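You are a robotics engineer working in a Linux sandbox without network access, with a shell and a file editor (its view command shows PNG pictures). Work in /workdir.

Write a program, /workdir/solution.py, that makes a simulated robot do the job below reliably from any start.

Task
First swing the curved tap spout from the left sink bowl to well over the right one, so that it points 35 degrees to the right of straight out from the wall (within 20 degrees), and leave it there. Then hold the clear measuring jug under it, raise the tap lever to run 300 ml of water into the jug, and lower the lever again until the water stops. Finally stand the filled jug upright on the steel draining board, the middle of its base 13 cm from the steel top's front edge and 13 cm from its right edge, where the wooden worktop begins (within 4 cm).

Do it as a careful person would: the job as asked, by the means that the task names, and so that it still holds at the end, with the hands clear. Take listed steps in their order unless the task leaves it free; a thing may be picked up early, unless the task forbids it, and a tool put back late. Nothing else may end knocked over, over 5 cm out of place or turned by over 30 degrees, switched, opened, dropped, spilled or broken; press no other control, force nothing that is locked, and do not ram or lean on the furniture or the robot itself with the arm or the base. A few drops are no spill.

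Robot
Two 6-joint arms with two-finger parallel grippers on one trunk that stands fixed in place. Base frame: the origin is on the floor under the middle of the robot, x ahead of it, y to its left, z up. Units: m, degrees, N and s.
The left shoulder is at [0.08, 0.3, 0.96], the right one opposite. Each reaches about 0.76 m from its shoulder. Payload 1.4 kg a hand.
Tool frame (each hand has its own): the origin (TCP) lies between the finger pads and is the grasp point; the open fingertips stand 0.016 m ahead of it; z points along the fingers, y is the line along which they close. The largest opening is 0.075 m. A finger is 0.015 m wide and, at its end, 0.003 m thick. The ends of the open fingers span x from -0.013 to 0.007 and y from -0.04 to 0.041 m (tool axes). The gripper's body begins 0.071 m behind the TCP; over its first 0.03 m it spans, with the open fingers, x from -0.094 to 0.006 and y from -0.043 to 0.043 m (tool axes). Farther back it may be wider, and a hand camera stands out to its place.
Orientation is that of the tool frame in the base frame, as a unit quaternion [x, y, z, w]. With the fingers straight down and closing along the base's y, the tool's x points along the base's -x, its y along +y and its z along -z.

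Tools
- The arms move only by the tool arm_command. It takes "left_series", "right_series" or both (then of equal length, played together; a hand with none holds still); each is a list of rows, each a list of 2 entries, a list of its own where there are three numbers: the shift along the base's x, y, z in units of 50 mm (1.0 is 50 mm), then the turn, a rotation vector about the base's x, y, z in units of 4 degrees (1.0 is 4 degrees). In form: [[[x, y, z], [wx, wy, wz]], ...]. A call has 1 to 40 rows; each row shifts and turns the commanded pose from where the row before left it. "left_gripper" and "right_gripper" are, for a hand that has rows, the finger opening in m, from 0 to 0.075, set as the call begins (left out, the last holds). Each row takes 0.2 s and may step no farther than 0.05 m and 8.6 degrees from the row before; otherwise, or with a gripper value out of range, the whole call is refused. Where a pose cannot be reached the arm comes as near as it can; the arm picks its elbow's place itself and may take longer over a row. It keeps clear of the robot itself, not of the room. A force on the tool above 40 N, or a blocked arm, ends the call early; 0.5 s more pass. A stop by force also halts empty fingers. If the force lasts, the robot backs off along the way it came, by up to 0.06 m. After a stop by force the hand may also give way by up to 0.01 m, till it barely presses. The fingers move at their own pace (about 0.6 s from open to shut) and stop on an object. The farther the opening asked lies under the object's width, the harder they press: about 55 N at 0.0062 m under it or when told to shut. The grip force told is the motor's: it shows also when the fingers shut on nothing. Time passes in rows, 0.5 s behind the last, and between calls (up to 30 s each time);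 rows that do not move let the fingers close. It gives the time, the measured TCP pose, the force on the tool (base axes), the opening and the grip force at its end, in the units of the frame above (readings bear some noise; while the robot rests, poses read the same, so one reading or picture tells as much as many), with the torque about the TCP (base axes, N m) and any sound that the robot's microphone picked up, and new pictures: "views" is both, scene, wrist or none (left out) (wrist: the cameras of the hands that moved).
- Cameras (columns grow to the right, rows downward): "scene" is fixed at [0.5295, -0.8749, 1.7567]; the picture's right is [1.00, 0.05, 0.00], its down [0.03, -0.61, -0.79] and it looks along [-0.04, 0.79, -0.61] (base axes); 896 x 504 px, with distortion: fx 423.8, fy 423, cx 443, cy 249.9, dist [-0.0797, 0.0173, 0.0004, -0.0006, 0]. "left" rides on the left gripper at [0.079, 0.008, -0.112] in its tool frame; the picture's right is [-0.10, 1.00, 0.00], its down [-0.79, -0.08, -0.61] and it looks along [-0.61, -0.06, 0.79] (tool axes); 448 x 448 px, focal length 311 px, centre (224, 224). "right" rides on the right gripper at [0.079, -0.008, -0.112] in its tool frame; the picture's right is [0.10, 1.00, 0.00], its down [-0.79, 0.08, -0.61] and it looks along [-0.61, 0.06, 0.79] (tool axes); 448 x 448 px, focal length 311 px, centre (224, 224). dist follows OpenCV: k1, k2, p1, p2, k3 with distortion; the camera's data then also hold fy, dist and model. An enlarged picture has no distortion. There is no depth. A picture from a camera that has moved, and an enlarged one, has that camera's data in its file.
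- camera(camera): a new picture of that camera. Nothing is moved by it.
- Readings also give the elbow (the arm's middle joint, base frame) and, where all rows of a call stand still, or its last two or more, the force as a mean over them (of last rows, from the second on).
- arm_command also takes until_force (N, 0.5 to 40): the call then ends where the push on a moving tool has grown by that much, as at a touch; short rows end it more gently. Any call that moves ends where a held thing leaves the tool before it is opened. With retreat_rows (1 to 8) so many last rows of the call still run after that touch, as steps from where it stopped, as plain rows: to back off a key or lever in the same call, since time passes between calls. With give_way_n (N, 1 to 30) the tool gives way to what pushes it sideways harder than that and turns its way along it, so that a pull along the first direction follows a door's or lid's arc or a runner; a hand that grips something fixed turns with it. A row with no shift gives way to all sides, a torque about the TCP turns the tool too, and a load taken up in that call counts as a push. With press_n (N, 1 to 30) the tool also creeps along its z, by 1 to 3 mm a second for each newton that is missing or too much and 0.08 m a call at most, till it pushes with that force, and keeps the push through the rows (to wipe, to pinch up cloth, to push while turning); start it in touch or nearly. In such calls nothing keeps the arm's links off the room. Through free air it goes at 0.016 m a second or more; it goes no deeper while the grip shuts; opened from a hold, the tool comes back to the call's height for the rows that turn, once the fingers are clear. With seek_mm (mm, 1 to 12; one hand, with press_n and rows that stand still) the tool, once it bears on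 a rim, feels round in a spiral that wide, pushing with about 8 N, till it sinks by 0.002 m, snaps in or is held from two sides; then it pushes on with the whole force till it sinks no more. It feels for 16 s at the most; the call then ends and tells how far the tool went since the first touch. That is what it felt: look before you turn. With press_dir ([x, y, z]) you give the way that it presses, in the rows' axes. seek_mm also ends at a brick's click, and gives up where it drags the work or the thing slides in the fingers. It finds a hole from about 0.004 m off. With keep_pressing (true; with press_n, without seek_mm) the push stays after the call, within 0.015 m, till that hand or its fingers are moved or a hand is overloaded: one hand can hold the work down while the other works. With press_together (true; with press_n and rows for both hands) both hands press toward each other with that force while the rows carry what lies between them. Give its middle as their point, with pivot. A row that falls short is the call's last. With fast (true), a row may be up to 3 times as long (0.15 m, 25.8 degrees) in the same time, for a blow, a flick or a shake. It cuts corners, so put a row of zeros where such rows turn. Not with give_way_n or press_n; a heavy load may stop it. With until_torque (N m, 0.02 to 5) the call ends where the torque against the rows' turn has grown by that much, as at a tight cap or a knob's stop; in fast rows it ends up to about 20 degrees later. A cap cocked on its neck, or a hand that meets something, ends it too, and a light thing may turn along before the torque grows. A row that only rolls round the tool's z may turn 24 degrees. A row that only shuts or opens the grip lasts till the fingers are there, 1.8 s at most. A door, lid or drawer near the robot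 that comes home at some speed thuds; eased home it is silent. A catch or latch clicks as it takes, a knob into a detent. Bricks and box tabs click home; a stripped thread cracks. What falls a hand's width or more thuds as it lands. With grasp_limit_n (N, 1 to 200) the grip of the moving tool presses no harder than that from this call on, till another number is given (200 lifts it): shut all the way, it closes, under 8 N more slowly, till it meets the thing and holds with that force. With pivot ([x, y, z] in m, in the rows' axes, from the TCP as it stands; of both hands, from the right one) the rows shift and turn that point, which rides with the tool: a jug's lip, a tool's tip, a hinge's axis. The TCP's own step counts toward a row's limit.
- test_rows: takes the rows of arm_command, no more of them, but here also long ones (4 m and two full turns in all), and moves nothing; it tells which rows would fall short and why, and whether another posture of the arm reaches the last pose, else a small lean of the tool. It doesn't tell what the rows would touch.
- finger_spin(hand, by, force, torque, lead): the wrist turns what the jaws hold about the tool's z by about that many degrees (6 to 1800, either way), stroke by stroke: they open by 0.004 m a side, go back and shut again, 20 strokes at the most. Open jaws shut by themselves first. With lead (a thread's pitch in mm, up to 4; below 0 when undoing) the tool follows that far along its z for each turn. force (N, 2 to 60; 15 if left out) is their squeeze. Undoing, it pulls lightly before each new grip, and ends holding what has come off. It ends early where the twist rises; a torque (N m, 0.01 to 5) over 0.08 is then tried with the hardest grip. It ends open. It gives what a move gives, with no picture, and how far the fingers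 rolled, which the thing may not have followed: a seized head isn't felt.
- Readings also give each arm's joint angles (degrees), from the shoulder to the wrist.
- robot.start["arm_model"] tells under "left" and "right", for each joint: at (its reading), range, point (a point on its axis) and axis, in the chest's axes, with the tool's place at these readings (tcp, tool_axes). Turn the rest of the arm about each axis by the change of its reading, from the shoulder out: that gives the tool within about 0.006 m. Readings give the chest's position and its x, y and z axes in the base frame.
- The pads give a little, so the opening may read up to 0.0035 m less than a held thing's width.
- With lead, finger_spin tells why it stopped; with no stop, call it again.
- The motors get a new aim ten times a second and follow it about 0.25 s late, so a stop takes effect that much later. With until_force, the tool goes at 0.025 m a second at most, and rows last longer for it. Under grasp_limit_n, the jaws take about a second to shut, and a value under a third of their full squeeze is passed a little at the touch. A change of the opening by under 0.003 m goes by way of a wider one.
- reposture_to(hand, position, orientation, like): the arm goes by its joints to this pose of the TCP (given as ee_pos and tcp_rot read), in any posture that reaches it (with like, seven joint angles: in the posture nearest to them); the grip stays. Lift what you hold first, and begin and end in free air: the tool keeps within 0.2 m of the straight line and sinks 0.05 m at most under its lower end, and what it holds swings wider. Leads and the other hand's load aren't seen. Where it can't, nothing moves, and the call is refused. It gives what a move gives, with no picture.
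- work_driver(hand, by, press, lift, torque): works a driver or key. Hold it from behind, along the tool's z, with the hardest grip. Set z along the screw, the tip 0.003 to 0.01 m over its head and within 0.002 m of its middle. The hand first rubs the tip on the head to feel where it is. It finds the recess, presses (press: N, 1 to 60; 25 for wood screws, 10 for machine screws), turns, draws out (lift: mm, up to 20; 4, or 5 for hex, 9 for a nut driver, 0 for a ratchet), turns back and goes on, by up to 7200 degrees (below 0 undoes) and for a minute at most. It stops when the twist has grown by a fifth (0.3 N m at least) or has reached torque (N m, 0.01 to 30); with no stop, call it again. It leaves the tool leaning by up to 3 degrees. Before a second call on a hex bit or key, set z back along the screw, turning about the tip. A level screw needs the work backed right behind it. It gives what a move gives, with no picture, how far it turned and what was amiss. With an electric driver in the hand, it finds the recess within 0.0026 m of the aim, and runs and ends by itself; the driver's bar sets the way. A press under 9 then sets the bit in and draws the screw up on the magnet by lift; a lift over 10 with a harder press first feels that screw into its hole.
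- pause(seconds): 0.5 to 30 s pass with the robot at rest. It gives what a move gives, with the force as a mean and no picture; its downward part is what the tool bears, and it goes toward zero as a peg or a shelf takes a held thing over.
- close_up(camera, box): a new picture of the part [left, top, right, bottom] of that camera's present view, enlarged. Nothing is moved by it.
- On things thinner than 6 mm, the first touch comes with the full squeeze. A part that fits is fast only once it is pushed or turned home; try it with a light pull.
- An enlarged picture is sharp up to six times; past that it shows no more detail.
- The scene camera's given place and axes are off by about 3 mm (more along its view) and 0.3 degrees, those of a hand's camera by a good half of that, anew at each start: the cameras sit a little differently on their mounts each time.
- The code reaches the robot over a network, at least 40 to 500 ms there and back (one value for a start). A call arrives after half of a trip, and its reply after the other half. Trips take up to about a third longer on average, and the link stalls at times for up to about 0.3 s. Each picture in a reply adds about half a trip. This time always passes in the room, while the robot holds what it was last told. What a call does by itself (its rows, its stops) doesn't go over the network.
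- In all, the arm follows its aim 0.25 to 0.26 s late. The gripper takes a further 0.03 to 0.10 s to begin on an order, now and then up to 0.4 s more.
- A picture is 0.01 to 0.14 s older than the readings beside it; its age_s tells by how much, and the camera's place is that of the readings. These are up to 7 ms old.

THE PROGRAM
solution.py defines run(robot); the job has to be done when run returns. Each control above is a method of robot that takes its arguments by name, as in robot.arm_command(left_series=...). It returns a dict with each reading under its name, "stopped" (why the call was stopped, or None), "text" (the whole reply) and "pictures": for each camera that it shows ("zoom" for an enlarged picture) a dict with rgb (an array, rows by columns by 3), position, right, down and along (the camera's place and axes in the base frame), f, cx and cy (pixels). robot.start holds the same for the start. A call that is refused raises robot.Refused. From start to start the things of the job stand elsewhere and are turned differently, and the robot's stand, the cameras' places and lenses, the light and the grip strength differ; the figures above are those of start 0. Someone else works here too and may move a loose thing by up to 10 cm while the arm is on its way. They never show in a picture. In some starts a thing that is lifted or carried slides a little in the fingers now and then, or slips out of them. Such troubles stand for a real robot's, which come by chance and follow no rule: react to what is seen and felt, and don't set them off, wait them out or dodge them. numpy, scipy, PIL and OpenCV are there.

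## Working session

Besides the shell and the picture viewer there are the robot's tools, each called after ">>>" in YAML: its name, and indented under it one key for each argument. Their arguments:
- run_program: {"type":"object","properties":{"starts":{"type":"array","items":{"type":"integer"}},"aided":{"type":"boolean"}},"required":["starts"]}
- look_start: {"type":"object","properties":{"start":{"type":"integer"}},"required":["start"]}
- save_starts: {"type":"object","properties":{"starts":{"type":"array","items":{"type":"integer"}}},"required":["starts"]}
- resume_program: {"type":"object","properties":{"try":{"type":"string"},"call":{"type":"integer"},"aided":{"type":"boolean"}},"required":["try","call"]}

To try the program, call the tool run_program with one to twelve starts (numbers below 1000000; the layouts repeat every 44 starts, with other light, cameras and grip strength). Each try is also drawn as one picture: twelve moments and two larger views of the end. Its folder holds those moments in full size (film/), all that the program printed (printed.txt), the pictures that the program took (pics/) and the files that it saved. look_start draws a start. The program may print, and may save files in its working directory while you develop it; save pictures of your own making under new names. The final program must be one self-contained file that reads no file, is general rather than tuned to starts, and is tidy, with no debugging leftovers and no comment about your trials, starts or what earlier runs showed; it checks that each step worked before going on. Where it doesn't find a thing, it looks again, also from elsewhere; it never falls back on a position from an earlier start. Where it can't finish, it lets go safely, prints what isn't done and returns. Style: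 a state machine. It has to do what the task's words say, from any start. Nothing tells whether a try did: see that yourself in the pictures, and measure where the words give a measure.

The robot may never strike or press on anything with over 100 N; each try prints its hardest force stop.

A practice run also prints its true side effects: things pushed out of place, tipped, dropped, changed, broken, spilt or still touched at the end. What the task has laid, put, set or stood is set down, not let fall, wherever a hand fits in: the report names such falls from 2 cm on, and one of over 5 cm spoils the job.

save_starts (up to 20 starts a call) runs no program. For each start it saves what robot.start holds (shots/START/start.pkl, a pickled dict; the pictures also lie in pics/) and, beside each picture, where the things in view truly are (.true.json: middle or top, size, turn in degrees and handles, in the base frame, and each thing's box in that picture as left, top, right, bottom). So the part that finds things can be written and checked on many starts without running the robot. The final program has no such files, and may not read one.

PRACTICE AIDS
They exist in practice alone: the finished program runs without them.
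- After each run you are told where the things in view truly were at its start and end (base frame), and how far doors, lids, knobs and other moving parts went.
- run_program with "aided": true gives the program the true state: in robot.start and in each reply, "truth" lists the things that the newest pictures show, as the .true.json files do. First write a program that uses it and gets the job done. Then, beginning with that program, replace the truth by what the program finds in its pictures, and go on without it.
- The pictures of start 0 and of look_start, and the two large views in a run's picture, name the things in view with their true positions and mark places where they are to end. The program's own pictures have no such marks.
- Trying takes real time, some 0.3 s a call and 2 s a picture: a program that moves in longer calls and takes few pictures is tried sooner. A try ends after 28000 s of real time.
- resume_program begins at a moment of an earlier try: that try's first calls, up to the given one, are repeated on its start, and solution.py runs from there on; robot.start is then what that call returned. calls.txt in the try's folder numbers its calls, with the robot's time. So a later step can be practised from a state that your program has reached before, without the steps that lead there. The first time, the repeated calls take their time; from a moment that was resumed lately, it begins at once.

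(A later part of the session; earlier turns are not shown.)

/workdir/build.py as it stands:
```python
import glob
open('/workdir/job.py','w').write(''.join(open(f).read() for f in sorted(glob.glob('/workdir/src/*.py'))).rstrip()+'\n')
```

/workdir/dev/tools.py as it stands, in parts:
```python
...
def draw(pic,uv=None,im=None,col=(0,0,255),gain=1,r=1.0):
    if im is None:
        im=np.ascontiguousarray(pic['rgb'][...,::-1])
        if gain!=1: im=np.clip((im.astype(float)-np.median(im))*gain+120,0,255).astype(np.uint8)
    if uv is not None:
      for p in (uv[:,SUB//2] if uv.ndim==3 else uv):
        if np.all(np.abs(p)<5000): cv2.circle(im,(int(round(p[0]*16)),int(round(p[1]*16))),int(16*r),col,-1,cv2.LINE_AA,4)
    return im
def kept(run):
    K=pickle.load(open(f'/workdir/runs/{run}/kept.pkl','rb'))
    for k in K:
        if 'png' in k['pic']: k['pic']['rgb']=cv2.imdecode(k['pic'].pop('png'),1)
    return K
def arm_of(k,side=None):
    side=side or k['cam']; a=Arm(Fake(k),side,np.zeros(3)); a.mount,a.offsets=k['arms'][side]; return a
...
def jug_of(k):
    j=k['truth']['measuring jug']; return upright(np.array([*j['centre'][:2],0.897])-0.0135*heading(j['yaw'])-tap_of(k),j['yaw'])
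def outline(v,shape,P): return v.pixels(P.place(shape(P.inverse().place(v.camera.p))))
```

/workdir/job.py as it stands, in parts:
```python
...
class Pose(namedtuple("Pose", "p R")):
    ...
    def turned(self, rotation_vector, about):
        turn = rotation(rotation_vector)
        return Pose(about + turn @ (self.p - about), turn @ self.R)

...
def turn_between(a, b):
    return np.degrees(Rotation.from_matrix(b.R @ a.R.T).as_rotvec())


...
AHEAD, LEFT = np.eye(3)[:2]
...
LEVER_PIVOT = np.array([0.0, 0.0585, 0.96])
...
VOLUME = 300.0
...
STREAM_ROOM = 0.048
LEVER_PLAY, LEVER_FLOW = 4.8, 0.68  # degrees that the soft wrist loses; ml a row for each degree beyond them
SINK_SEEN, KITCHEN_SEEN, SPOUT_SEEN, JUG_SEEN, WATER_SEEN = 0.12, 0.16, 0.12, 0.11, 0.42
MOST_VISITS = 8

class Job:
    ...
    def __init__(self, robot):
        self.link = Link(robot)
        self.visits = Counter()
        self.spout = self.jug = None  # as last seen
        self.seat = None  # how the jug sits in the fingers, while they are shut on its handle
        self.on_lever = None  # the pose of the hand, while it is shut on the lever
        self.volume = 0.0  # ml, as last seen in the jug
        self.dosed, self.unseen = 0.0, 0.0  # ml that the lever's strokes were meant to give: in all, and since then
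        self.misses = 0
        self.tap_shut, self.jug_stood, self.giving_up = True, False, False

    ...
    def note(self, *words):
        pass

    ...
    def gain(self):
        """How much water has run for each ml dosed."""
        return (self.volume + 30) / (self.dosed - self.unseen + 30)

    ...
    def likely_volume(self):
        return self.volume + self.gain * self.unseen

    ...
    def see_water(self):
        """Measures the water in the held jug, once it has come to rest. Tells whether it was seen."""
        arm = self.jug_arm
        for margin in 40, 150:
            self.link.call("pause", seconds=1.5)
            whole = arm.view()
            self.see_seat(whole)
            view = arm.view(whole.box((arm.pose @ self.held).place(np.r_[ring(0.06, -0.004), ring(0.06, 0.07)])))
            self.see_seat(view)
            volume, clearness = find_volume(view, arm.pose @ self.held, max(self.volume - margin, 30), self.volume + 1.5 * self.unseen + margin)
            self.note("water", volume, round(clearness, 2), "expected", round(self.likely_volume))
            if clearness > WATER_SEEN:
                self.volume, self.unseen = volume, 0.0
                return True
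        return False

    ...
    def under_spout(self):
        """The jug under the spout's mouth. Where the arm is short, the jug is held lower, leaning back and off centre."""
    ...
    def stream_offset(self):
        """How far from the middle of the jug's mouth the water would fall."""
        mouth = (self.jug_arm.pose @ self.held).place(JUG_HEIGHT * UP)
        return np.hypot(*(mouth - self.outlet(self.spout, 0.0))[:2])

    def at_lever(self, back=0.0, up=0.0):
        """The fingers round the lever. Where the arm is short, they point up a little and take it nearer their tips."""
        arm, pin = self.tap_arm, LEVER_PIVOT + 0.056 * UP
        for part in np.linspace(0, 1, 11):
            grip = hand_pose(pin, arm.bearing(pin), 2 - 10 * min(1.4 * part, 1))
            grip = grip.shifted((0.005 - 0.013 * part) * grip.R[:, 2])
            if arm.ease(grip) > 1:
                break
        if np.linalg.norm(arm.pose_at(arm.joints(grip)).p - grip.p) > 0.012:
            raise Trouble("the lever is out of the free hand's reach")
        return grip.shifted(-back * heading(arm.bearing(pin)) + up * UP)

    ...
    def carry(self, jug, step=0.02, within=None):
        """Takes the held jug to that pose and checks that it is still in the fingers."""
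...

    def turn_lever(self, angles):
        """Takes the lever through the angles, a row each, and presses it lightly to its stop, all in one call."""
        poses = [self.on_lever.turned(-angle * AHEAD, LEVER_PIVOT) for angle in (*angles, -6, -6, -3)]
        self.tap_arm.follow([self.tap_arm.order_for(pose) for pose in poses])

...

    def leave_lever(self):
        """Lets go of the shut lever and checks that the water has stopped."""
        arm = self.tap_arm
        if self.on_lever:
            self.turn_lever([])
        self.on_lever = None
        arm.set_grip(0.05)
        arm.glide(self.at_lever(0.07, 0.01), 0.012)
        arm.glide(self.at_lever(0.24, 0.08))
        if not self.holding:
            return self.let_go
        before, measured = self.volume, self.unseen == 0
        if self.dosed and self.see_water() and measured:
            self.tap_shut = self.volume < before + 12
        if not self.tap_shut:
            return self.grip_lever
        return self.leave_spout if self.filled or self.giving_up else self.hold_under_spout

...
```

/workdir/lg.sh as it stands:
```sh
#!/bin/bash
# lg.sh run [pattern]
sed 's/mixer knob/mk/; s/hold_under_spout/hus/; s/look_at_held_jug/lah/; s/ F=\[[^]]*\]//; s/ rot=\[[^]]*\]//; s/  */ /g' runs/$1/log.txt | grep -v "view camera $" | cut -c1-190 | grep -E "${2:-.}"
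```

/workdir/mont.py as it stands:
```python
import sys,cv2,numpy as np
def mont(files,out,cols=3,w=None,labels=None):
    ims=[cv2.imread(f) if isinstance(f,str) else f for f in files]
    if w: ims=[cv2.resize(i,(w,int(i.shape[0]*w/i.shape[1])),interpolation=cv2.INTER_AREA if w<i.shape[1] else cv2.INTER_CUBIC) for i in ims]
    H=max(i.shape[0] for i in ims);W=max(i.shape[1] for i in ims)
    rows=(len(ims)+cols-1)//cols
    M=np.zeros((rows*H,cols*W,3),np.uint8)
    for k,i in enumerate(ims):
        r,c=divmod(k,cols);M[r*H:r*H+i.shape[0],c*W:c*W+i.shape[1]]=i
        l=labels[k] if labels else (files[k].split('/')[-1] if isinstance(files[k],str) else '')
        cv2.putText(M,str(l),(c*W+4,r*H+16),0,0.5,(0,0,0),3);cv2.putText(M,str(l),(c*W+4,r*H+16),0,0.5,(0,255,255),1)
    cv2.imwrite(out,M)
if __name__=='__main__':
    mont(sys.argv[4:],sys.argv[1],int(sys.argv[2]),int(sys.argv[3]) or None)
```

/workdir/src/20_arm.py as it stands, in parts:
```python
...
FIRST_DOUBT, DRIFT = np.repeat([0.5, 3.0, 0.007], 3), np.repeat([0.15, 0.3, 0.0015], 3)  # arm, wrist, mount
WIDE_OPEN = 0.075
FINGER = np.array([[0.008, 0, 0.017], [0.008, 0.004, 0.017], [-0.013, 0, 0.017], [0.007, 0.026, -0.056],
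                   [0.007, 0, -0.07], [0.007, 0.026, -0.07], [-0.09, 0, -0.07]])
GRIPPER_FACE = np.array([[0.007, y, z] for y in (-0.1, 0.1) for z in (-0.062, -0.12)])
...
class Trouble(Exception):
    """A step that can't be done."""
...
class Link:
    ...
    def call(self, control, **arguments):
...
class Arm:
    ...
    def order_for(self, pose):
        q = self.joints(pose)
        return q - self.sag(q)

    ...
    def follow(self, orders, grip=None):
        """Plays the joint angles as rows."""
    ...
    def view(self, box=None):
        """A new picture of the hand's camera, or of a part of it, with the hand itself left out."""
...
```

>>> run_program:
  starts: [1,15,16,3]
  aided: true

```text
start 1: the program ran to its end; ended at 383 s after 143 calls; force stops 0; side effects: none; picture: runs/022_start1/film.png
truly, at the start (base frame, m): tap spout middle [0.753, 0.364, 1.173], turned to -45.0 degrees (shut 35.0, open -45.0); measuring jug middle [0.469, -0.202, 0.969], turned 77.0 degrees; steel draining board top [0.515, -0.17, 0.897], turned -90.0 degrees; power button middle [0.331, -0.363, 0.79], slid to -0.0 (shut 0.0, open 0.002)
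truly, at the end (base frame, m): tap spout middle [0.747, 0.299, 1.173], turned to 34.0 degrees (shut 35.0, open -45.0); measuring jug middle [0.425, -0.228, 0.969], turned -145.0 degrees; steel draining board top [0.515, -0.17, 0.897], turned -90.0 degrees; tap lever middle [0.793, 0.387, 1.007], turned to 0.3 degrees (shut 0.0, open 32.0)
truly, parts that move: tap spout turns from 35 (shut) to -45 (open) degrees: -45 at the start, -45 to 34 on the way, 34 at the end; power button slides from 0 (shut) to 2 (open) mm: -0 at the start, -0 to -0 on the way, -0 at the end; tap lever turns from 0 (shut) to 32 (open) degrees: 0 at the start, 0 to 0.3 on the way, 0.3 at the end; tap mixer knob turns from 0 (shut) to 60 (open) degrees: 0 at the start, -4 to 0 on the way, -4 at the end
Can't go on: the lever is out of the free hand's reach.
Not done: running 300 ml into the jug (it holds 0 ml); standing the jug at its place on the board.

start 15: the program ran to its end; ended at 292 s after 97 calls; force stops 0; side effects: none; picture: runs/022_start15/film.png
truly, at the start (base frame, m): tap spout middle [0.753, 0.364, 1.173], turned to -45.0 degrees (shut 35.0, open -45.0); measuring jug middle [0.403, -0.216, 0.969], turned -110.0 degrees; steel draining board top [0.515, -0.17, 0.897], turned -90.0 degrees; power button middle [0.331, -0.363, 0.79], slid to -0.0 (shut 0.0, open 0.002); tumbler middle [0.52, -0.61, 0.946], turned -90.0 degrees; mug middle [0.48, -0.77, 0.947], turned 150.0 degrees
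truly, at the end (base frame, m): tap spout middle [0.748, 0.298, 1.173], turned to 35.4 degrees (shut 35.0, open -45.0); measuring jug middle [0.422, -0.216, 0.969], turned 167.0 degrees; steel draining board top [0.515, -0.17, 0.897], turned -90.0 degrees; tap lever middle [0.79, 0.387, 1.007], turned to -0.0 degrees (shut 0.0, open 32.0)
truly, parts that move: tap spout turns from 35 (shut) to -45 (open) degrees: -45 at the start, -45 to 35.4 on the way, 35.4 at the end; power button slides from 0 (shut) to 2 (open) mm: -0 at the start, -0 to -0 on the way, -0 at the end; tap lever turns from 0 (shut) to 32 (open) degrees: 0 at the start, 0 to 0.1 on the way, -0 at the end; tap mixer knob turns from 0 (shut) to 60 (open) degrees: 0 at the start, -0.6 to 0.1 on the way, -0.5 at the end
Can't go on: arm_command was refused: row 1 steps farther than a row can; nothing moved.
Not done: running 300 ml into the jug (it holds 120 ml); standing the jug at its place on the board.

start 16: the program ran to its end; ended at 292 s after 96 calls; force stops 0; side effects: none; picture: runs/022_start16/film.png
truly, at the start (base frame, m): tap spout middle [0.753, 0.164, 1.173], turned to -45.0 degrees (shut 35.0, open -45.0); measuring jug middle [0.6, -0.46, 0.969], turned -8.0 degrees; steel draining board top [0.515, -0.37, 0.897], turned -90.0 degrees; power button middle [0.331, -0.564, 0.79], slid to -0.0 (shut 0.0, open 0.002)
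truly, at the end (base frame, m): tap spout middle [0.747, 0.098, 1.173], turned to 34.3 degrees (shut 35.0, open -45.0); measuring jug middle [0.425, -0.41, 0.969], turned 136.0 degrees; steel draining board top [0.515, -0.37, 0.897], turned -90.0 degrees
truly, parts that move: tap spout turns from 35 (shut) to -45 (open) degrees: -45 at the start, -45 to 34.3 on the way, 34.3 at the end; power button slides from 0 (shut) to 2 (open) mm: -0 at the start, -0 to -0 on the way, -0 at the end; tap lever turns from 0 (shut) to 32 (open) degrees: 0 at the start, 0 to 0.2 on the way, -0 at the end; tap mixer knob turns from 0 (shut) to 60 (open) degrees: 0 at the start, -1.8 to 0 on the way, -1.8 at the end
Can't go on: arm_command was refused: row 1 steps farther than a row can; nothing moved.
Not done: running 300 ml into the jug (it holds 114 ml); standing the jug at its place on the board.

start 3: the program ran to its end; ended at 251 s after 88 calls; force stops 0; side effects: none; picture: runs/022_start3/film.png
truly, at the start (base frame, m): tap spout middle [0.753, 0.114, 1.173], turned to -45.0 degrees (shut 35.0, open -45.0); measuring jug middle [0.505, -0.46, 0.969], turned 50.0 degrees; steel draining board top [0.515, -0.42, 0.897], turned -90.0 degrees; power button middle [0.331, -0.614, 0.79], slid to -0.0 (shut 0.0, open 0.002)
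truly, at the end (base frame, m): tap spout middle [0.748, 0.047, 1.173], turned to 36.1 degrees (shut 35.0, open -45.0); measuring jug middle [0.419, -0.469, 0.969], turned -179.0 degrees
truly, parts that move: tap spout turns from 35 (shut) to -45 (open) degrees: -45 at the start, -45 to 36.1 on the way, 36.1 at the end; power button slides from 0 (shut) to 2 (open) mm: -0 at the start, -0 to -0 on the way, -0 at the end; tap lever turns from 0 (shut) to 32 (open) degrees: 0 at the start, 0 to 0.1 on the way, -0 at the end; tap mixer knob turns from 0 (shut) to 60 (open) degrees: 0 at the start, -1.4 to 0.1 on the way, -1.3 at the end
Can't go on: arm_command was refused: row 1 steps farther than a row can; nothing moved.
Not done: running 300 ml into the jug (it holds 111 ml); standing the jug at its place on the board.
```

```bash
cd /workdir && ./lg.sh 022_start1 | sed -n '/grip_lever/,$p' | cut -c1-150 | head -75
```

```text
#48 t=156.3 grip_lever/swing l at=[-0.248 0.027 1.093] err=[-2 -2 -2] gap=0.0501 
#49 t=158.9 grip_lever/glide l at=[-0.169 0.037 1.053] err=[-3 -2 -2] gap=0.0501 
#50 grip_lever/look/view camera TRUE jug [-0.135 -0.104] yaw -139.0 tilt 1 foot 0.872 spout 34.0 lever 0.0 mk 0.0
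 > look left 0.35 [ 0. -1. -1.] [ 0. 0.1 -0. ]
#51 t=162.5 grip_lever/glide l at=[-0.079 0.047 1.03 ] err=[-1 -2 5] gap=0.0501 
#52 grip_lever/look/view camera TRUE jug [-0.135 -0.104] yaw -139.0 tilt 1 foot 0.872 spout 34.0 lever 0.0 mk 0.0
 > look left 0.31 [-1. -1. -1.] [-0.1 0.2 0.1]
#53 t=170.7 grip_lever/glide l at=[-0.018 0.055 1.021] err=[ 0 -2 7] gap=0.0501 
#54 grip_lever/look/view camera TRUE jug [-0.135 -0.104] yaw -139.0 tilt 1 foot 0.871 spout 34.0 lever 0.0 mk 0.0
 > look left 0.27 [-0. 0. -1.] [-0.2 0. -0.1]
#55 t=172.6 grip_lever/settle l at=[-0.018 0.056 1.021] err=[ 0 -2 15] gap=0.0501 
#56 t=173.7 grip_lever/settle l at=[-0.018 0.057 1.01 ] err=[ 1 -2 12] gap=0.0501 
#57 t=175.4 grip_lever/set_grip l at=[-0.018 0.055 1.008] err=[ 0 -4 9] gap=0.0001 
#58 t=177.1 leave_lever/set_grip l at=[-0.018 0.055 1.007] err=[ 1 -3 8] gap=0.0502 
#59 t=184.4 leave_lever/glide l at=[-0.076 0.049 1.015] err=[ 1 0 -9] gap=0.0502 
#60 t=188.2 leave_lever/glide l at=[-0.243 0.029 1.097] err=[ 3 -1 2] gap=0.0502 
#61 hus/see_held_jug/look/view camera TRUE jug [-0.135 -0.103] yaw -139.0 tilt 1 foot 0.87 spout 34.0 lever 0.3 mk -4.0
 > look right 0.19 [-0. -1. -0.] [-0.1 -0. 0.1]
 > seat 0.25 [-6.9 -0.4 -4.3 -0.3 0.6 0.7]
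#62 t=191.2 hus/carry/glide r at=[-0.191 -0.154 0.941] err=[ -4 -5 -38] gap=0.0184 
#63 t=192.8 hus/carry/settle r at=[-0.189 -0.15 0.958] err=[ -3 -5 -38] gap=0.0184 
#64 hus/see_held_jug/look/view camera TRUE jug [-0.136 -0.102] yaw -139.0 tilt 1 foot 0.871 spout 34.0 lever 0.3 mk -4.0
 > look right 0.19 [ 1. -0. -1.] [-0.1 0.1 0. ]
 > seat 0.25 [-6.5 -0.1 -4.5 -0.3 0.6 0.7]
 > under [ 1. -1. -1.] 0.02446742816836949
#65 t=195.4 grip_lever/swing l at=[-0.243 0.029 1.096] err=[3 0 1] gap=0.0502 
#66 t=197.9 grip_lever/glide l at=[-0.169 0.038 1.052] err=[-3 0 -2] gap=0.0502 
#67 grip_lever/look/view camera TRUE jug [-0.136 -0.102] yaw -139.0 tilt 1 foot 0.871 spout 34.0 lever 0.3 mk -4.0
 > look left 0.35 [-0. 0. 1.] [ 0.1 -0.3 0.1]
#68 t=201.6 grip_lever/glide l at=[-0.079 0.049 1.031] err=[-1 0 6] gap=0.0502 
#69 grip_lever/look/view camera TRUE jug [-0.136 -0.102] yaw -139.0 tilt 1 foot 0.871 spout 34.0 lever 0.3 mk -4.0
 > look left 0.33 [0. 1. 0.] [-0. 0.1 0.1]
#70 t=209.7 grip_lever/glide l at=[-0.018 0.056 1.023] err=[ 0 0 10] gap=0.0502 
#71 grip_lever/look/view camera TRUE jug [-0.136 -0.102] yaw -139.0 tilt 2 foot 0.872 spout 34.0 lever 0.3 mk -4.0
 > look left 0.3 [ 0. 1. -0.] [ 0. 0.3 -0. ]
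#72 t=211.5 grip_lever/settle l at=[-0.018 0.057 1.017] err=[-1 1 13] gap=0.0502 
#73 t=213.2 grip_lever/set_grip l at=[-0.018 0.057 1.013] err=[0 0 9] gap=0.0001 
#74 t=214.8 leave_lever/set_grip l at=[-0.018 0.056 1.013] err=[0 0 9] gap=0.0502 
#75 t=221.8 leave_lever/glide l at=[-0.076 0.05 1.014] err=[ 1 0 -11] gap=0.0502 
#76 t=225.6 leave_lever/glide l at=[-0.244 0.03 1.096] err=[3 1 1] gap=0.0502 
#77 hus/see_held_jug/look/view camera TRUE jug [-0.137 -0.101] yaw -139.0 tilt 2 foot 0.873 spout 34.0 lever 0.3 mk -4.0
 > look right 0.19 [0. 0. 0.] [0. 0. 0.]
 > seat 0.25 [-6.4 -0.1 -3.7 -0.2 0.5 0.6]
#78 t=228.6 hus/carry/glide r at=[-0.191 -0.152 0.955] err=[ -3 -4 -24] gap=0.0184 
#79 hus/see_held_jug/look/view camera TRUE jug [-0.139 -0.103] yaw -139.0 tilt 0 foot 0.871 spout 34.0 lever 0.3 mk -4.0
 > look right 0.19 [-1. 1. 0.] [ 0.1 -0.1 -0. ]
 > seat 0.25 [-6.6 -0.3 -4.2 -0.1 0.5 0.7]
 > under [-4. -3. -3.] 0.02625063690076941
#80 t=231.3 grip_lever/swing l at=[-0.244 0.03 1.096] err=[2 1 1] gap=0.0502 
#81 t=233.8 grip_lever/glide l at=[-0.17 0.039 1.052] err=[-4 0 -3] gap=0.0502 
#82 grip_lever/look/view camera TRUE jug [-0.139 -0.103] yaw -139.0 tilt 0 foot 0.871 spout 34.0 lever 0.3 mk -4.0
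 > look left 0.35 [-0. -0. 1.] [ 0. -0.3 -0. ]
#83 t=237.0 grip_lever/glide l at=[-0.079 0.05 1.03 ] err=[-1 0 5] gap=0.0502 
#84 grip_lever/look/view camera TRUE jug [-0.139 -0.103] yaw -139.0 tilt 0 foot 0.871 spout 34.0 lever 0.3 mk -4.0
 > look left 0.33 [ 0. -0. -1.] [-0. 0.1 -0. ]
#85 t=244.6 grip_lever/glide l at=[-0.019 0.057 1.023] err=[-1 0 9] gap=0.0502 
#86 grip_lever/look/view camera TRUE jug [-0.139 -0.103] yaw -139.0 tilt 0 foot 0.871 spout 34.0 lever 0.3 mk -4.0
 > look left 0.3 [-0. 0. -0.] [ 0.1 0.2 -0.1]
#87 t=246.2 grip_lever/settle l at=[-0.018 0.055 1.012] err=[-1 -1 8] gap=0.0502 
#88 t=247.9 grip_lever/set_grip l at=[-0.018 0.056 1.012] err=[0 1 8] gap=0.0 
#89 t=249.6 leave_lever/set_grip l at=[-0.018 0.057 1.012] err=[-1 1 8] gap=0.0495 
#90 t=256.9 leave_lever/glide l at=[-0.076 0.05 1.015] err=[ 1 1 -10] gap=0.0495 
#91 t=260.8 leave_lever/glide l at=[-0.243 0.029 1.097] err=[3 0 2] gap=0.0495 
#92 hus/see_held_jug/look/view camera TRUE jug [-0.139 -0.103] yaw -139.0 tilt 1 foot 0.871 spout 34.0 lever 0.3 mk -4.0
 > look right 0.19 [0. 0. 0.] [0. 0. 0.]
 > seat 0.25 [-6.6 -0.3 -4.2 -0.1 0.5 0.7]
#93 t=263.5 hus/carry/glide r at=[-0.191 -0.153 0.956] err=[ -3 -5 -23] gap=0.0184 
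#94 hus/see_held_jug/look/view camera TRUE jug [-0.139 -0.103] yaw -139.0 tilt 1 foot 0.871 spout 34.0 lever 0.3 mk -4.0
 > look right 0.18 [-1. -0. 0.] [ 0. -0. 0.1]
 > seat 0.25 [-6.4 -0.7 -3.8 -0.2 0.4 0.9]
 > under [-4. -4. -3.] 0.027289340962553376
#95 t=265.8 grip_lever/swing l at=[-0.243 0.029 1.097] err=[3 0 2] gap=0.0495 
#96 t=268.4 grip_lever/glide l at=[-0.168 0.039 1.053] err=[-2 0 -2] gap=0.0495 
#97 grip_lever/look/view camera TRUE jug [-0.139 -0.103] yaw -139.0 tilt 1 foot 0.872 spout 34.0 lever 0.3 mk -4.0
 > look left 0.34 [0. 0. 0.] [0. 0. 0.]
```

```bash
cd /workdir
python3 - <<'E'
s=open('src/40_job.py').read()
def rep(a,b,new):
    global s
    i=s.index(a); j=s.index(b,i); s=s[:i]+new+s[j:]
rep("    def turn_lever(self","    def leave_lever",'''    def lever_rows(self, *angles):
        """The hand's roll about the lever's pivot now and after each row, and the water (ml) that a row gives there."""
        rolls = [-turn_between(self.on_lever, self.tap_arm.aim) @ AHEAD]
        for angle in angles:
            rolls += [*np.linspace(rolls[-1], angle, int(abs(angle - rolls[-1]) / 7.2) + 2)[1:]]
        return rolls, LEVER_FLOW * np.maximum(np.array(rolls) - LEVER_PLAY, 0)

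    def turn_lever(self, *angles):
        """Rolls the hand, and the lever with it, through the angles in one call, and counts the water that this gives."""
        arm, (rolls, flows), began = self.tap_arm, self.lever_rows(*angles), self.link.readings["t"]
        self.dosed += flows[1:].sum()
        arm.follow([arm.order_for(self.on_lever.turned(-roll * AHEAD, LEVER_PIVOT)) for roll in rolls[1:]])
        self.dosed += flows[0] * ((self.link.readings["t"] - began) / ROW_TIME - len(rolls[1:]))

    def fill(self):
        """Runs the water in a burst that falls a little short of what is missing, and reads the level."""
        if self.dosed > 2.5 * VOLUME:
            raise Trouble("the water in the jug doesn't rise as it should")
        if self.dosed == 0:
            self.turn_lever(22, 22)
            self.turn_lever(*LEVER_SHUT)
        else:
            missing = VOLUME - self.likely_volume
            dose = min(130, max(0.8 * missing, missing - 5)) / self.gain
            bursts = [[16 if dose > 30 else 12] * rows + LEVER_SHUT for rows in range(2, 25)]
            self.turn_lever(*min(bursts, key=lambda burst: abs(self.lever_rows(*burst)[1].sum() - dose)))
        self.note("dosed", round(self.dosed), round(self.gain, 2))
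        if not self.holding:
            return self.leave_lever
        self.carry(self.under_spout(), 0.006, 0.012)
        self.see_water()
        return self.leave_lever if self.filled or self.stream_offset() > STREAM_ROOM else self.fill

''')
s=s.replace("self.turn_lever([])","self.turn_lever(*LEVER_SHUT)")
s=s.replace('''        self.dosed, self.unseen = 0.0, 0.0  # ml that the lever's strokes were meant to give: in all, and since then
''','''        self.dosed = self.dosed_then = 0.0  # ml that the lever's strokes should have given: by now, and by that time
''')
s=s.replace("(self.dosed - self.unseen + 30)","(self.dosed_then + 30)")
s=s.replace("self.gain * self.unseen","self.gain * (self.dosed - self.dosed_then)")
s=s.replace("self.volume + 1.5 * self.unseen + margin)","most + margin)")
s=s.replace('''        arm = self.jug_arm
        for margin in 40, 150:''','''        arm, most = self.jug_arm, self.volume + 1.5 * (self.dosed - self.dosed_then)
        for margin in 40, 150:''')
s=s.replace("self.volume, self.unseen = volume, 0.0","self.volume, self.dosed_then = volume, self.dosed")
s=s.replace("self.unseen == 0","self.dosed == self.dosed_then")
s=s.replace("SINK_SEEN, KITCHEN","LEVER_SHUT = [-6, -6, -3]  # presses it lightly to its stop\nSINK_SEEN, KITCHEN")
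s=s.replace("2 - 10 * min(1.4 * part, 1)","2 - 12 * min(1.4 * part, 1)").replace("- grip.p) > 0.012:","- grip.p) > 0.008:")
s=s.replace("MOST_VISITS = 8","MOST_VISITS = 10")
open('src/40_job.py','w').write(s)
s=open('src/20_arm.py').read()
s=s.replace("WIDE_OPEN = 0.075\n","WIDE_OPEN = 0.075\nROW_TIME = 0.2\n")
open('src/20_arm.py','w').write(s)
E
python3 build.py; grep -n unseen job.py
```

```text
(no output)
```

>>> run_program:
  starts: [15,16,3,0,2,5]
  aided: true

```text
start 15: the program ran to its end; ended at 309 s after 117 calls; force stops 0; side effects: none; picture: runs/023_start15/film.png
truly, at the start (base frame, m): tap spout middle [0.753, 0.364, 1.173], turned to -45.0 degrees (shut 35.0, open -45.0); measuring jug middle [0.403, -0.216, 0.969], turned -110.0 degrees; steel draining board top [0.515, -0.17, 0.897], turned -90.0 degrees; power button middle [0.331, -0.363, 0.79], slid to -0.0 (shut 0.0, open 0.002); tumbler middle [0.52, -0.61, 0.946], turned -90.0 degrees; mug middle [0.48, -0.77, 0.947], turned 150.0 degrees
truly, at the end (base frame, m): tap spout middle [0.747, 0.298, 1.173], turned to 34.7 degrees (shut 35.0, open -45.0); measuring jug middle [0.422, -0.219, 0.969], turned 167.0 degrees; steel draining board top [0.515, -0.17, 0.897], turned -90.0 degrees; tap lever middle [0.79, 0.387, 1.007], turned to -0.0 degrees (shut 0.0, open 32.0)
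truly, parts that move: tap spout turns from 35 (shut) to -45 (open) degrees: -45 at the start, -45 to 34.7 on the way, 34.7 at the end; power button slides from 0 (shut) to 2 (open) mm: -0 at the start, -0 to -0 on the way, -0 at the end; tap lever turns from 0 (shut) to 32 (open) degrees: 0 at the start, 0 to 18.9 on the way, -0 at the end; tap mixer knob turns from 0 (shut) to 60 (open) degrees: 0 at the start, -0.7 to 0.1 on the way, -0.1 at the end
Not done: running 300 ml into the jug (it holds 234 ml).

start 16: the program ran to its end; ended at 246 s after 89 calls; force stops 1, the hardest at 40 N; side effects: tap lever is still touched; jug is still touched; jug does not stay where it was left; picture: runs/023_start16/film.png
truly, at the start (base frame, m): tap spout middle [0.753, 0.164, 1.173], turned to -45.0 degrees (shut 35.0, open -45.0); measuring jug middle [0.6, -0.46, 0.969], turned -8.0 degrees; steel draining board top [0.515, -0.37, 0.897], turned -90.0 degrees; power button middle [0.331, -0.564, 0.79], slid to -0.0 (shut 0.0, open 0.002)
truly, at the end (base frame, m): tap spout middle [0.747, 0.098, 1.173], turned to 34.1 degrees (shut 35.0, open -45.0); measuring jug middle [0.613, 0.006, 0.878], turned -151.0 degrees; steel draining board top [0.515, -0.37, 0.897], turned -90.0 degrees; tap lever middle [0.75, 0.194, 0.985], turned to 8.3 degrees (shut 0.0, open 32.0); tap mixer knob middle [0.79, 0.193, 0.96], turned to 58.2 degrees (shut 0.0, open 60.0); dish soap bottle middle [0.895, 0.124, 0.984], turned -52.0 degrees; dish soap bottle middle [0.863, 0.064, 0.987], turned -43.0 degrees; bottle cap middle [0.895, 0.124, 1.064], turned -52.0 degrees; bottle cap middle [0.863, 0.064, 1.07], turned -43.0 degrees; sponge cloth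 middle [0.797, -0.271, 0.899]; scouring sponge middle [0.857, -0.247, 0.924]
truly, parts that move: tap spout turns from 35 (shut) to -45 (open) degrees: -45 at the start, -45 to 34.1 on the way, 34.1 at the end; power button slides from 0 (shut) to 2 (open) mm: -0 at the start, -0 to -0 on the way, -0 at the end; tap lever turns from 0 (shut) to 32 (open) degrees: 0 at the start, 0 to 18 on the way, 8.3 at the end; tap mixer knob turns from 0 (shut) to 60 (open) degrees: 0 at the start, -1.9 to 58.2 on the way, 58.2 at the end
Can't go on: arm_command was refused: row 1 steps farther than a row can; nothing moved.
Can't go on: arm_command was refused: row 1 steps farther than a row can; nothing moved.
Not done: running 300 ml into the jug (it holds 227 ml); standing the jug at its place on the board.

start 3: the program ran to its end; ended at 289 s after 107 calls; force stops 0; side effects: none; picture: runs/023_start3/film.png
truly, at the start (base frame, m): tap spout middle [0.753, 0.114, 1.173], turned to -45.0 degrees (shut 35.0, open -45.0); measuring jug middle [0.505, -0.46, 0.969], turned 50.0 degrees; steel draining board top [0.515, -0.42, 0.897], turned -90.0 degrees; power button middle [0.331, -0.614, 0.79], slid to -0.0 (shut 0.0, open 0.002)
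truly, at the end (base frame, m): tap spout middle [0.748, 0.047, 1.173], turned to 35.8 degrees (shut 35.0, open -45.0); measuring jug middle [0.42, -0.468, 0.969], turned -179.0 degrees
truly, parts that move: tap spout turns from 35 (shut) to -45 (open) degrees: -45 at the start, -45 to 35.8 on the way, 35.8 at the end; power button slides from 0 (shut) to 2 (open) mm: -0 at the start, -0 to -0 on the way, -0 at the end; tap lever turns from 0 (shut) to 32 (open) degrees: 0 at the start, 0 to 18.6 on the way, -0 at the end; tap mixer knob turns from 0 (shut) to 60 (open) degrees: 0 at the start, -1.2 to 0 on the way, -1.1 at the end
Done: the jug holds 302 ml.

start 0: the program ran to its end; ended at 336 s after 85 calls; force stops 0; side effects: none; picture: runs/023_start0/film.png
truly, at the start (base frame, m): tap spout middle [0.753, 0.264, 1.173], turned to -45.0 degrees (shut 35.0, open -45.0); measuring jug middle [0.559, -0.337, 0.969], turned -93.0 degrees; steel draining board top [0.515, -0.27, 0.897], turned -90.0 degrees; power button middle [0.331, -0.463, 0.79], slid to -0.0 (shut 0.0, open 0.002); tumbler middle [0.52, -0.71, 0.946], turned -90.0 degrees
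truly, at the end (base frame, m): tap spout middle [0.747, 0.198, 1.173], turned to 34.5 degrees (shut 35.0, open -45.0); measuring jug middle [0.507, -0.228, 0.969], turned -143.0 degrees; steel draining board top [0.515, -0.27, 0.897], turned -90.0 degrees; tap lever middle [0.79, 0.287, 1.007], turned to 0.0 degrees (shut 0.0, open 32.0); tap mixer knob middle [0.79, 0.293, 0.96], turned to 0.0 degrees (shut 0.0, open 60.0); bottle cap middle [0.863, 0.164, 1.07], turned -43.0 degrees; bottle cap middle [0.895, 0.224, 1.064], turned -52.0 degrees; dish soap bottle middle [0.863, 0.164, 0.987], turned -43.0 degrees
truly, parts that move: tap spout turns from 35 (shut) to -45 (open) degrees: -45 at the start, -45 to 34.5 on the way, 34.5 at the end; power button slides from 0 (shut) to 2 (open) mm: -0 at the start, -0 to -0 on the way, -0 at the end; tap lever turns from 0 (shut) to 32 (open) degrees: 0 at the start, 0 to 0 on the way, 0 at the end; tap mixer knob turns from 0 (shut) to 60 (open) degrees: 0 at the start, 0 to 0 on the way, 0 at the end
Can't go on: inspect jug was tried too often.
Not done: running 300 ml into the jug (it holds 0 ml); standing the jug at its place on the board.

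start 2: the program ran to its end; ended at 237 s after 91 calls; force stops 0; side effects: none; picture: runs/023_start2/film.png
truly, at the start (base frame, m): tap spout middle [0.753, 0.114, 1.173], turned to -45.0 degrees (shut 35.0, open -45.0); measuring jug middle [0.528, -0.5, 0.969], turned 136.0 degrees; steel draining board top [0.515, -0.42, 0.897], turned -90.0 degrees; power button middle [0.331, -0.614, 0.79], slid to -0.0 (shut 0.0, open 0.002)
truly, at the end (base frame, m): tap spout middle [0.748, 0.048, 1.173], turned to 35.2 degrees (shut 35.0, open -45.0); measuring jug middle [0.422, -0.457, 0.969], turned 131.0 degrees
truly, parts that move: tap spout turns from 35 (shut) to -45 (open) degrees: -45 at the start, -45 to 35.2 on the way, 35.2 at the end; power button slides from 0 (shut) to 2 (open) mm: -0 at the start, -0 to -0 on the way, -0 at the end; tap lever turns from 0 (shut) to 32 (open) degrees: 0 at the start, 0 to 19.2 on the way, -0 at the end; tap mixer knob turns from 0 (shut) to 60 (open) degrees: 0 at the start, -1.6 to 0 on the way, -1 at the end
Done: the jug holds 301 ml.

start 5: the program ran to its end; ended at 162 s after 65 calls; force stops 1, the hardest at 40 N; side effects: tap lever is still touched; jug is still touched; jug does not stay where it was left; picture: runs/023_start5/film.png
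truly, at the start (base frame, m): tap spout middle [0.753, 0.114, 1.173], turned to -45.0 degrees (shut 35.0, open -45.0); measuring jug middle [0.44, -0.419, 0.969], turned 137.0 degrees; steel draining board top [0.515, -0.42, 0.897], turned -90.0 degrees; power button middle [0.331, -0.614, 0.79], slid to -0.0 (shut 0.0, open 0.002)
truly, at the end (base frame, m): tap spout middle [0.747, 0.048, 1.173], turned to 34.2 degrees (shut 35.0, open -45.0); measuring jug middle [0.615, -0.039, 0.883], turned -155.0 degrees; steel draining board top [0.515, -0.42, 0.897], turned -90.0 degrees; tap lever middle [0.75, 0.148, 0.983], turned to 13.0 degrees (shut 0.0, open 32.0); tap mixer knob middle [0.79, 0.143, 0.96], turned to 59.5 degrees (shut 0.0, open 60.0); dish soap bottle middle [0.895, 0.074, 0.984], turned -52.0 degrees; dish soap bottle middle [0.863, 0.014, 0.987], turned -43.0 degrees; bottle cap middle [0.895, 0.074, 1.064], turned -52.0 degrees; bottle cap middle [0.863, 0.014, 1.07], turned -43.0 degrees; sponge cloth middle [0.797, -0.321, 0.899]; scouring sponge middle [0.857, -0.297, 0.924]
truly, parts that move: tap spout turns from 35 (shut) to -45 (open) degrees: -45 at the start, -45 to 34.2 on the way, 34.2 at the end; power button slides from 0 (shut) to 2 (open) mm: -0 at the start, -0 to -0 on the way, -0 at the end; tap lever turns from 0 (shut) to 32 (open) degrees: 0 at the start, 0 to 19.1 on the way, 13 at the end; tap mixer knob turns from 0 (shut) to 60 (open) degrees: 0 at the start, -1.5 to 59.6 on the way, 59.5 at the end
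Can't go on: arm_command was refused: row 1 steps farther than a row can; nothing moved.
Can't go on: arm_command was refused: row 1 steps farther than a row can; nothing moved.
Not done: running 300 ml into the jug (it holds 232 ml); standing the jug at its place on the board.
```

```bash
cd /workdir && sed -n '/grip_lever/,$p' runs/023_start5/log.txt | grep -v "view camera\|close_up\|pause\|> seat" | sed 's/  */ /g' | cut -c1-330; echo; sed -n '/grip_lever.set_grip/,$p' runs/023_start16/log.txt | grep -v "view camera\|close_up\|pause\|> seat"| sed 's/  */ /g' | cut -c1-230
```

```text
#39 t=111.1 grip_lever/swing l at=[-0.233 0.107 1.093] err=[-4 -2 -2] rot=[ 0.2 0.2 -0.2] F=[-7.7, 1.1, -2.6] gap=0.0502 
#40 t=113.7 grip_lever/glide l at=[-0.155 0.09 1.055] err=[-4 -1 -1] rot=[ 0.2 0.5 -0.1] F=[-6.2, 0.8, -0.4] gap=0.0502 
 > look left 0.33 [ 1. -0. -1.] [0.1 0.1 0.1]
#42 t=117.4 grip_lever/glide l at=[-0.066 0.071 1.031] err=[-3 -1 6] rot=[ 0.1 -0.5 0.1] F=[-13.0, 1.5, 0.3] gap=0.0502 
 > look left 0.31 [-0. -0. -1.] [-0.1 0.3 -0.1]
#44 t=123.7 grip_lever/glide l at=[0.003 0.057 1.023] err=[-2 -1 8] rot=[ 0. -0.6 0.1] F=[-11.7, 2.3, 0.3] gap=0.0502 
 > look left 0.25 [-0. 1. -1.] [ 0.3 0.5 -0.1]
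#46 t=125.7 grip_lever/settle l at=[0.004 0.057 1.014] err=[-3 -1 6] rot=[ 0.1 -0.3 0.1] F=[-14.4, 4.0, -0.6] gap=0.0502 
#47 t=127.4 grip_lever/set_grip l at=[0.005 0.057 1.015] err=[-2 -1 7] rot=[ 0. -0.4 0. ] F=[-4.8, -0.3, 1.3] gap=0.0092 
#48 t=129.2 fill/turn_lever l at=[0.007 0.074 1.013] err=[ 0 -2 8] rot=[ 2.1 -1.9 0.3] F=[9.8, -2.0, 2.2] gap=0.0092 
#49 t=131.2 fill/turn_lever l at=[0.006 0.054 1.015] err=[-1 -1 8] rot=[-2.2 -0.4 0.3] F=[4.1, -2.1, 1.0] gap=0.0092 
 > dosed 92 1.0
#50 t=133.3 fill/carry/glide r at=[-0.191 -0.125 0.97 ] err=[ -8 -5 -37] rot=[-3.1 5.2 -0.2] F=[-1.2, 0.0, -4.2] gap=0.0185 
 > water 100.0 0.54 expected 92
#54 t=143.1 fill/turn_lever l at=[0.007 0.057 1.015] err=[0 1 7] rot=[-2.3 -0.1 0.6] F=[-5.5, 0.2, 1.0] gap=0.0091 
 > dosed 213 1.07
#55 t=145.1 fill/carry/glide r at=[-0.195 -0.126 0.965] err=[-11 -7 -54] rot=[-4.4 8.6 0.1] F=[2.2, 1.3, -4.1] gap=0.0186 
#56 t=146.6 fill/carry/settle r at=[-0.189 -0.123 0.974] err=[ -9 -6 -60] rot=[-4.9 9.1 0.1] F=[1.5, 1.6, -3.8] gap=0.0186 
 > water 232.0 0.55 expected 230
#60 t=155.1 fill/turn_lever l at=[0.007 0.057 1.016] err=[0 1 8] rot=[-2.2 -0.3 0.7] F=[13.9, -2.4, 2.5] gap=0.0091 
 > dosed 274 1.08
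#61 t=157.5 fill/carry/glide r at=[-0.198 -0.127 0.96 ] err=[-15 -8 -66] rot=[-4.9 10. 0.1] F=[-3.0, -2.5, -6.7] gap=0.0187 
#62 t=159.4 fill/carry/settle r at=[-0.21 -0.133 0.929] err=[ -33 -16 -119] rot=[-9.6 19.6 0.2] F=[0.1, 0.5, -2.7] gap=0.0187 stopped in row 3 (right hand): the arm was blocked; the commanded pose is now the measured one {'stopped in row 3 (right hand)': 'the arm was blocked; the commanded pose is now the measured one'}
#63 t=161.8 leave_spout/swing l at=[-0.037 0.069 0.994] err=[ 367 -210 -169] rot=[ -1.7 -18.9 -24.9] F=[-1.9, 0.3, -0.7] gap=0.009 stopped in row 8 (left hand): the force on the tool passed its limit at 40 N (the readings are from after the stop); the commanded pose is now the measured one {'stopped in row 8 (left hand)': 'the f
REFUSED arm_command row 1 steps farther than a row can; nothing moved
REFUSED arm_command row 1 steps farther than a row can; nothing moved
real 246 cpu 47

#70 t=206.0 grip_lever/set_grip l at=[0.005 0.057 1.015] err=[-2 -1 6] rot=[-0.1 -0.5 -0.3] F=[-5.3, 1.2, -0.1] gap=0.009 
#71 t=207.9 fill/turn_lever l at=[0.008 0.075 1.013] err=[1 0 8] rot=[ 2.8 -1.2 0.3] F=[4.5, -0.4, 2.0] gap=0.009 
#72 t=210.0 fill/turn_lever l at=[0.007 0.055 1.015] err=[0 0 7] rot=[-2.4 -0.3 0.2] F=[7.3, -0.2, 0.9] gap=0.009 
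 > dosed 98 1.0
#73 t=212.1 fill/carry/glide r at=[-0.19 -0.13 0.969] err=[ -8 -4 -39] rot=[-3.2 5.8 0. ] F=[4.6, 2.5, -1.7] gap=0.0182 
#74 t=213.7 fill/carry/settle r at=[-0.187 -0.128 0.975] err=[ -8 -4 -45] rot=[-3.5 6.5 0.1] F=[7.0, 3.9, -1.7] gap=0.0182 
 > water 100.0 0.58 expected 98
#78 t=224.6 fill/turn_lever l at=[0.007 0.055 1.015] err=[0 0 7] rot=[-2.5 -0.4 0.2] F=[4.1, -1.5, 1.1] gap=0.009 
 > dosed 227 1.02
#79 t=226.7 fill/carry/glide r at=[-0.191 -0.131 0.964] err=[-11 -5 -54] rot=[-4.4 7.9 -0. ] F=[3.4, 2.1, -3.1] gap=0.0183 
#80 t=228.2 fill/carry/settle r at=[-0.188 -0.129 0.968] err=[-11 -5 -63] rot=[-4.9 8.9 0.1] F=[6.6, 4.4, -3.4] gap=0.0183 
 > water 227.0 0.53 expected 231
#84 t=237.7 fill/turn_lever l at=[0.007 0.055 1.015] err=[1 0 6] rot=[-2.4 -0.5 -0. ] F=[1.1, 0.2, 0.9] gap=0.009 
 > dosed 295 1.0
#85 t=240.6 fill/carry/glide r at=[-0.197 -0.133 0.955] err=[-17 -8 -69] rot=[-5.2 9.7 0.4] F=[-1.3, -1.0, -6.9] gap=0.0183 
#86 t=242.6 fill/carry/settle r at=[-0.206 -0.139 0.93 ] err=[ -33 -16 -119] rot=[-10.1 18.8 0.4] F=[-0.1, -0.7, -2.0] gap=0.0183 stopped in row 3 (right hand): the arm was blocked; the commanded pose is now the measured one {'sto
#87 t=245.4 leave_spout/swing l at=[-0.04 0.067 0.994] err=[ 367 -165 -163] rot=[ -0. -18. -20.5] F=[0.9, -0.5, 0.1] gap=0.0085 stopped in row 10 (left hand): the force on the tool passed its limit at 40 N (the readings are from a
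REFUSED arm_command row 1 steps farther than a row can; nothing moved
REFUSED arm_command row 1 steps farther than a row can; nothing moved
real 349 cpu 67
```

```bash
cd /workdir && ./lg.sh 023_start15 "water|dosed|under|turn_lever" | cut -c1-130| grep -v "pause\|close_up\|camera"; ./lg.sh 023_start0 ">" | grep -v look | head -50
```

```text
 > under [-3. -1. -5.] 0.02793698293835571
#62 t=184.9 fill/turn_lever l at=[0.005 0.078 1.012] err=[-2 0 8] gap=0.0089 
#63 t=186.8 fill/turn_lever l at=[0.006 0.057 1.015] err=[-1 0 7] gap=0.0088 
 > dosed 86 1.0
 > water 89.0 0.62 expected 86
#69 t=200.0 fill/turn_lever l at=[0.006 0.057 1.016] err=[-1 0 7] gap=0.0088 
 > dosed 215 1.03
 > water 234.0 0.61 expected 221
#75 t=211.4 fill/turn_lever l at=[0.006 0.057 1.016] err=[-1 -1 8] gap=0.0086 
 > dosed 268 1.08
 > water 299.0 0.39 expected 291
 > water 299.0 0.38 expected 291
#84 t=227.6 fill/turn_lever l at=[0.006 0.057 1.016] err=[-1 0 7] gap=0.0088 
 > dosed 280 1.08
 > water 319.0 0.36 expected 304
 > water 317.0 0.37 expected 304
#93 t=242.0 leave_lever/turn_lever l at=[0.006 0.057 1.016] err=[-1 0 8] gap=0.0088 
 > water 318.0 0.35 expected 304
 > water 319.0 0.36 expected 304
 > sink 0.25 [0.781 0.227 0. ]
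 > spout -46.2 0.19
 > spout 35.0 0.25
 > scene jug 0.27 [-0.23 -0.551 0.898] -93
 > see jug 0.15 [-0.23 -0.549 0.898] -93
 > turn -57 [-0.27 -0.53 0.897] -151 dip 50
 > see jug 0.13 [-0.231 -0.548 0.898] -94
 > see jug 0.15 [-0.249 -0.491 0.898] -94
 > see jug 0.15 [-0.248 -0.491 0.897] -93
 > turn -47 [-0.27 -0.45 0.897] -141 dip 50
 > see jug 0.2 [-0.248 -0.49 0.898] -93
 > see jug 0.17 [-0.271 -0.447 0.897] -143
 > see jug 0.1 [-0.272 -0.445 0.9 ] -140
 > see jug 0.15 [-0.271 -0.448 0.898] -143
 > see jug 0.1 [-0.276 -0.447 0.897] -138
 > see jug 0.16 [-0.272 -0.447 0.897] -143
 > see jug 0.08 [-0.265 -0.49 0.896] 51
 > see jug 0.16 [-0.272 -0.448 0.897] -143
 > see jug 0.1 [-0.281 -0.45 0.898] -138
 > see jug 0.16 [-0.271 -0.447 0.897] -143
 > see jug 0.1 [-0.277 -0.445 0.897] 45
 > see jug 0.16 [-0.271 -0.447 0.897] -143
 > see jug 0.1 [-0.28 -0.448 0.898] -138
 > see jug 0.15 [-0.271 -0.447 0.897] -143
 > see jug 0.1 [-0.275 -0.447 0.895] -138
```

```bash
cd /workdir && cat > t36.py <<'E'
import sys; sys.path.insert(0,'dev')
from tools import *
ims=[]
K=[k for k in kept('023_start15') if k['zoom'] and 'see_water' in k['tag']]
ims+=[draw(K[i]['pic'],gain=1.5) for i in (1,2,4)]
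K=kept('023_start0')
for tag,i in ('inspect_jug',3),('take_jug',0),('take_jug',2):
    k=[k for k in K if k['tag'].startswith(tag)][i]
    a=arm_of(k); v=a.view(); im=draw(k['pic'])
    if i: draw(None,outline(v,jug_shape,jug_of(k)),im,r=.7)
    ims.append(im)
mont(ims,'v/a.png',3,600)
E
python3 t36.py; grep -h "leave_spout.*r at\|stand_jug.*r at" runs/023_start{2,3,15}/log.txt | sed 's/  */ /g' | cut -c1-150
```

```text
#78 t=197.8 leave_spout/carry/glide r at=[-0.269 -0.153 0.995] err=[-13 -7 -56] rot=[-4.1 9. 0. ] F=[5.2, 1.6, -4.6] gap=0.019 
#79 t=199.2 leave_spout/carry/settle r at=[-0.267 -0.151 1.004] err=[-15 -7 -65] rot=[-5.1 10.9 0.1] F=[3.2, 1.0, -6.9] gap=0.019 
#80 t=200.3 leave_spout/carry/settle r at=[-0.262 -0.149 1.012] err=[-13 -7 -65] rot=[-5. 10.6 -0.2] F=[4.2, 2.0, -5.2] gap=0.019 
#82 t=209.9 stand_jug/carry/glide r at=[-0.41 -0.49 1.004] err=[-10 6 -34] rot=[1.1 7.8 2.6] F=[3.0, 0.7, -4.4] gap=0.019 
#84 t=213.9 stand_jug/carry/glide r at=[-0.411 -0.491 0.988] err=[-13 6 -29] rot=[1.3 7.6 1.9] F=[-0.6, 1.2, -2.0] gap=0.019 
#85 t=217.6 stand_jug/glide r at=[-0.405 -0.491 0.978] err=[-3 1 0] rot=[-0. 0.6 0.1] F=[-1.4, 0.4, 3.9] gap=0.019 
#95 t=252.3 leave_spout/carry/glide r at=[-0.26 -0.156 0.997] err=[-12 -8 -56] rot=[-4.1 9.3 -0.2] F=[4.1, 1.8, -4.6] gap=0.0186 
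#96 t=253.8 leave_spout/carry/settle r at=[-0.259 -0.153 1.009] err=[-12 -9 -63] rot=[-4.8 10.6 -0.1] F=[5.7, 0.9, -6.6] gap=0.0186 
#98 t=262.9 stand_jug/carry/glide r at=[-0.429 -0.543 1.005] err=[-11 6 -34] rot=[ 4.4 6.1 -2.2] F=[-1.2, 4.3, -5.9] gap=0.0186 
#100 t=266.8 stand_jug/carry/glide r at=[-0.428 -0.543 0.991] err=[-11 6 -28] rot=[ 4.5 5.8 -1.8] F=[0.0, 0.2, -1.7] gap=0.0186 
#101 t=270.5 stand_jug/glide r at=[-0.424 -0.547 0.982] err=[1 1 1] rot=[-0. 0. 0.3] F=[-2.1, 0.8, 1.8] gap=0.0186 
#104 t=270.3 leave_spout/carry/glide r at=[-0.239 -0.19 0.993] err=[ -8 -10 -71] rot=[-6.9 8.6 -0.1] F=[0.8, 0.1, -6.2] gap=0.0185 
#105 t=271.6 leave_spout/carry/settle r at=[-0.24 -0.187 1.003] err=[-10 -11 -85] rot=[-8.6 10.6 -0.1] F=[6.6, 4.7, -3.5] gap=0.0185 
#106 t=272.7 leave_spout/carry/settle r at=[-0.235 -0.184 1.017] err=[ -8 -9 -84] rot=[-8.2 10. -0.1] F=[0.0, -0.6, -5.6] gap=0.0185 
#108 t=282.4 stand_jug/carry/glide r at=[-0.429 -0.532 1.011] err=[-11 2 -27] rot=[-2.8 6.5 2.6] F=[2.4, 2.3, -3.3] gap=0.0185 
#110 t=287.2 stand_jug/carry/glide r at=[-0.429 -0.533 0.992] err=[-14 -1 -29] rot=[-2.9 7. 2.2] F=[1.7, -0.1, -1.2] gap=0.0185 
#111 t=290.5 stand_jug/glide r at=[-0.423 -0.533 0.983] err=[ 0 -1 0] rot=[-0.6 0.5 -0.2] F=[0.1, 1.9, 1.2] gap=0.0185 
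```

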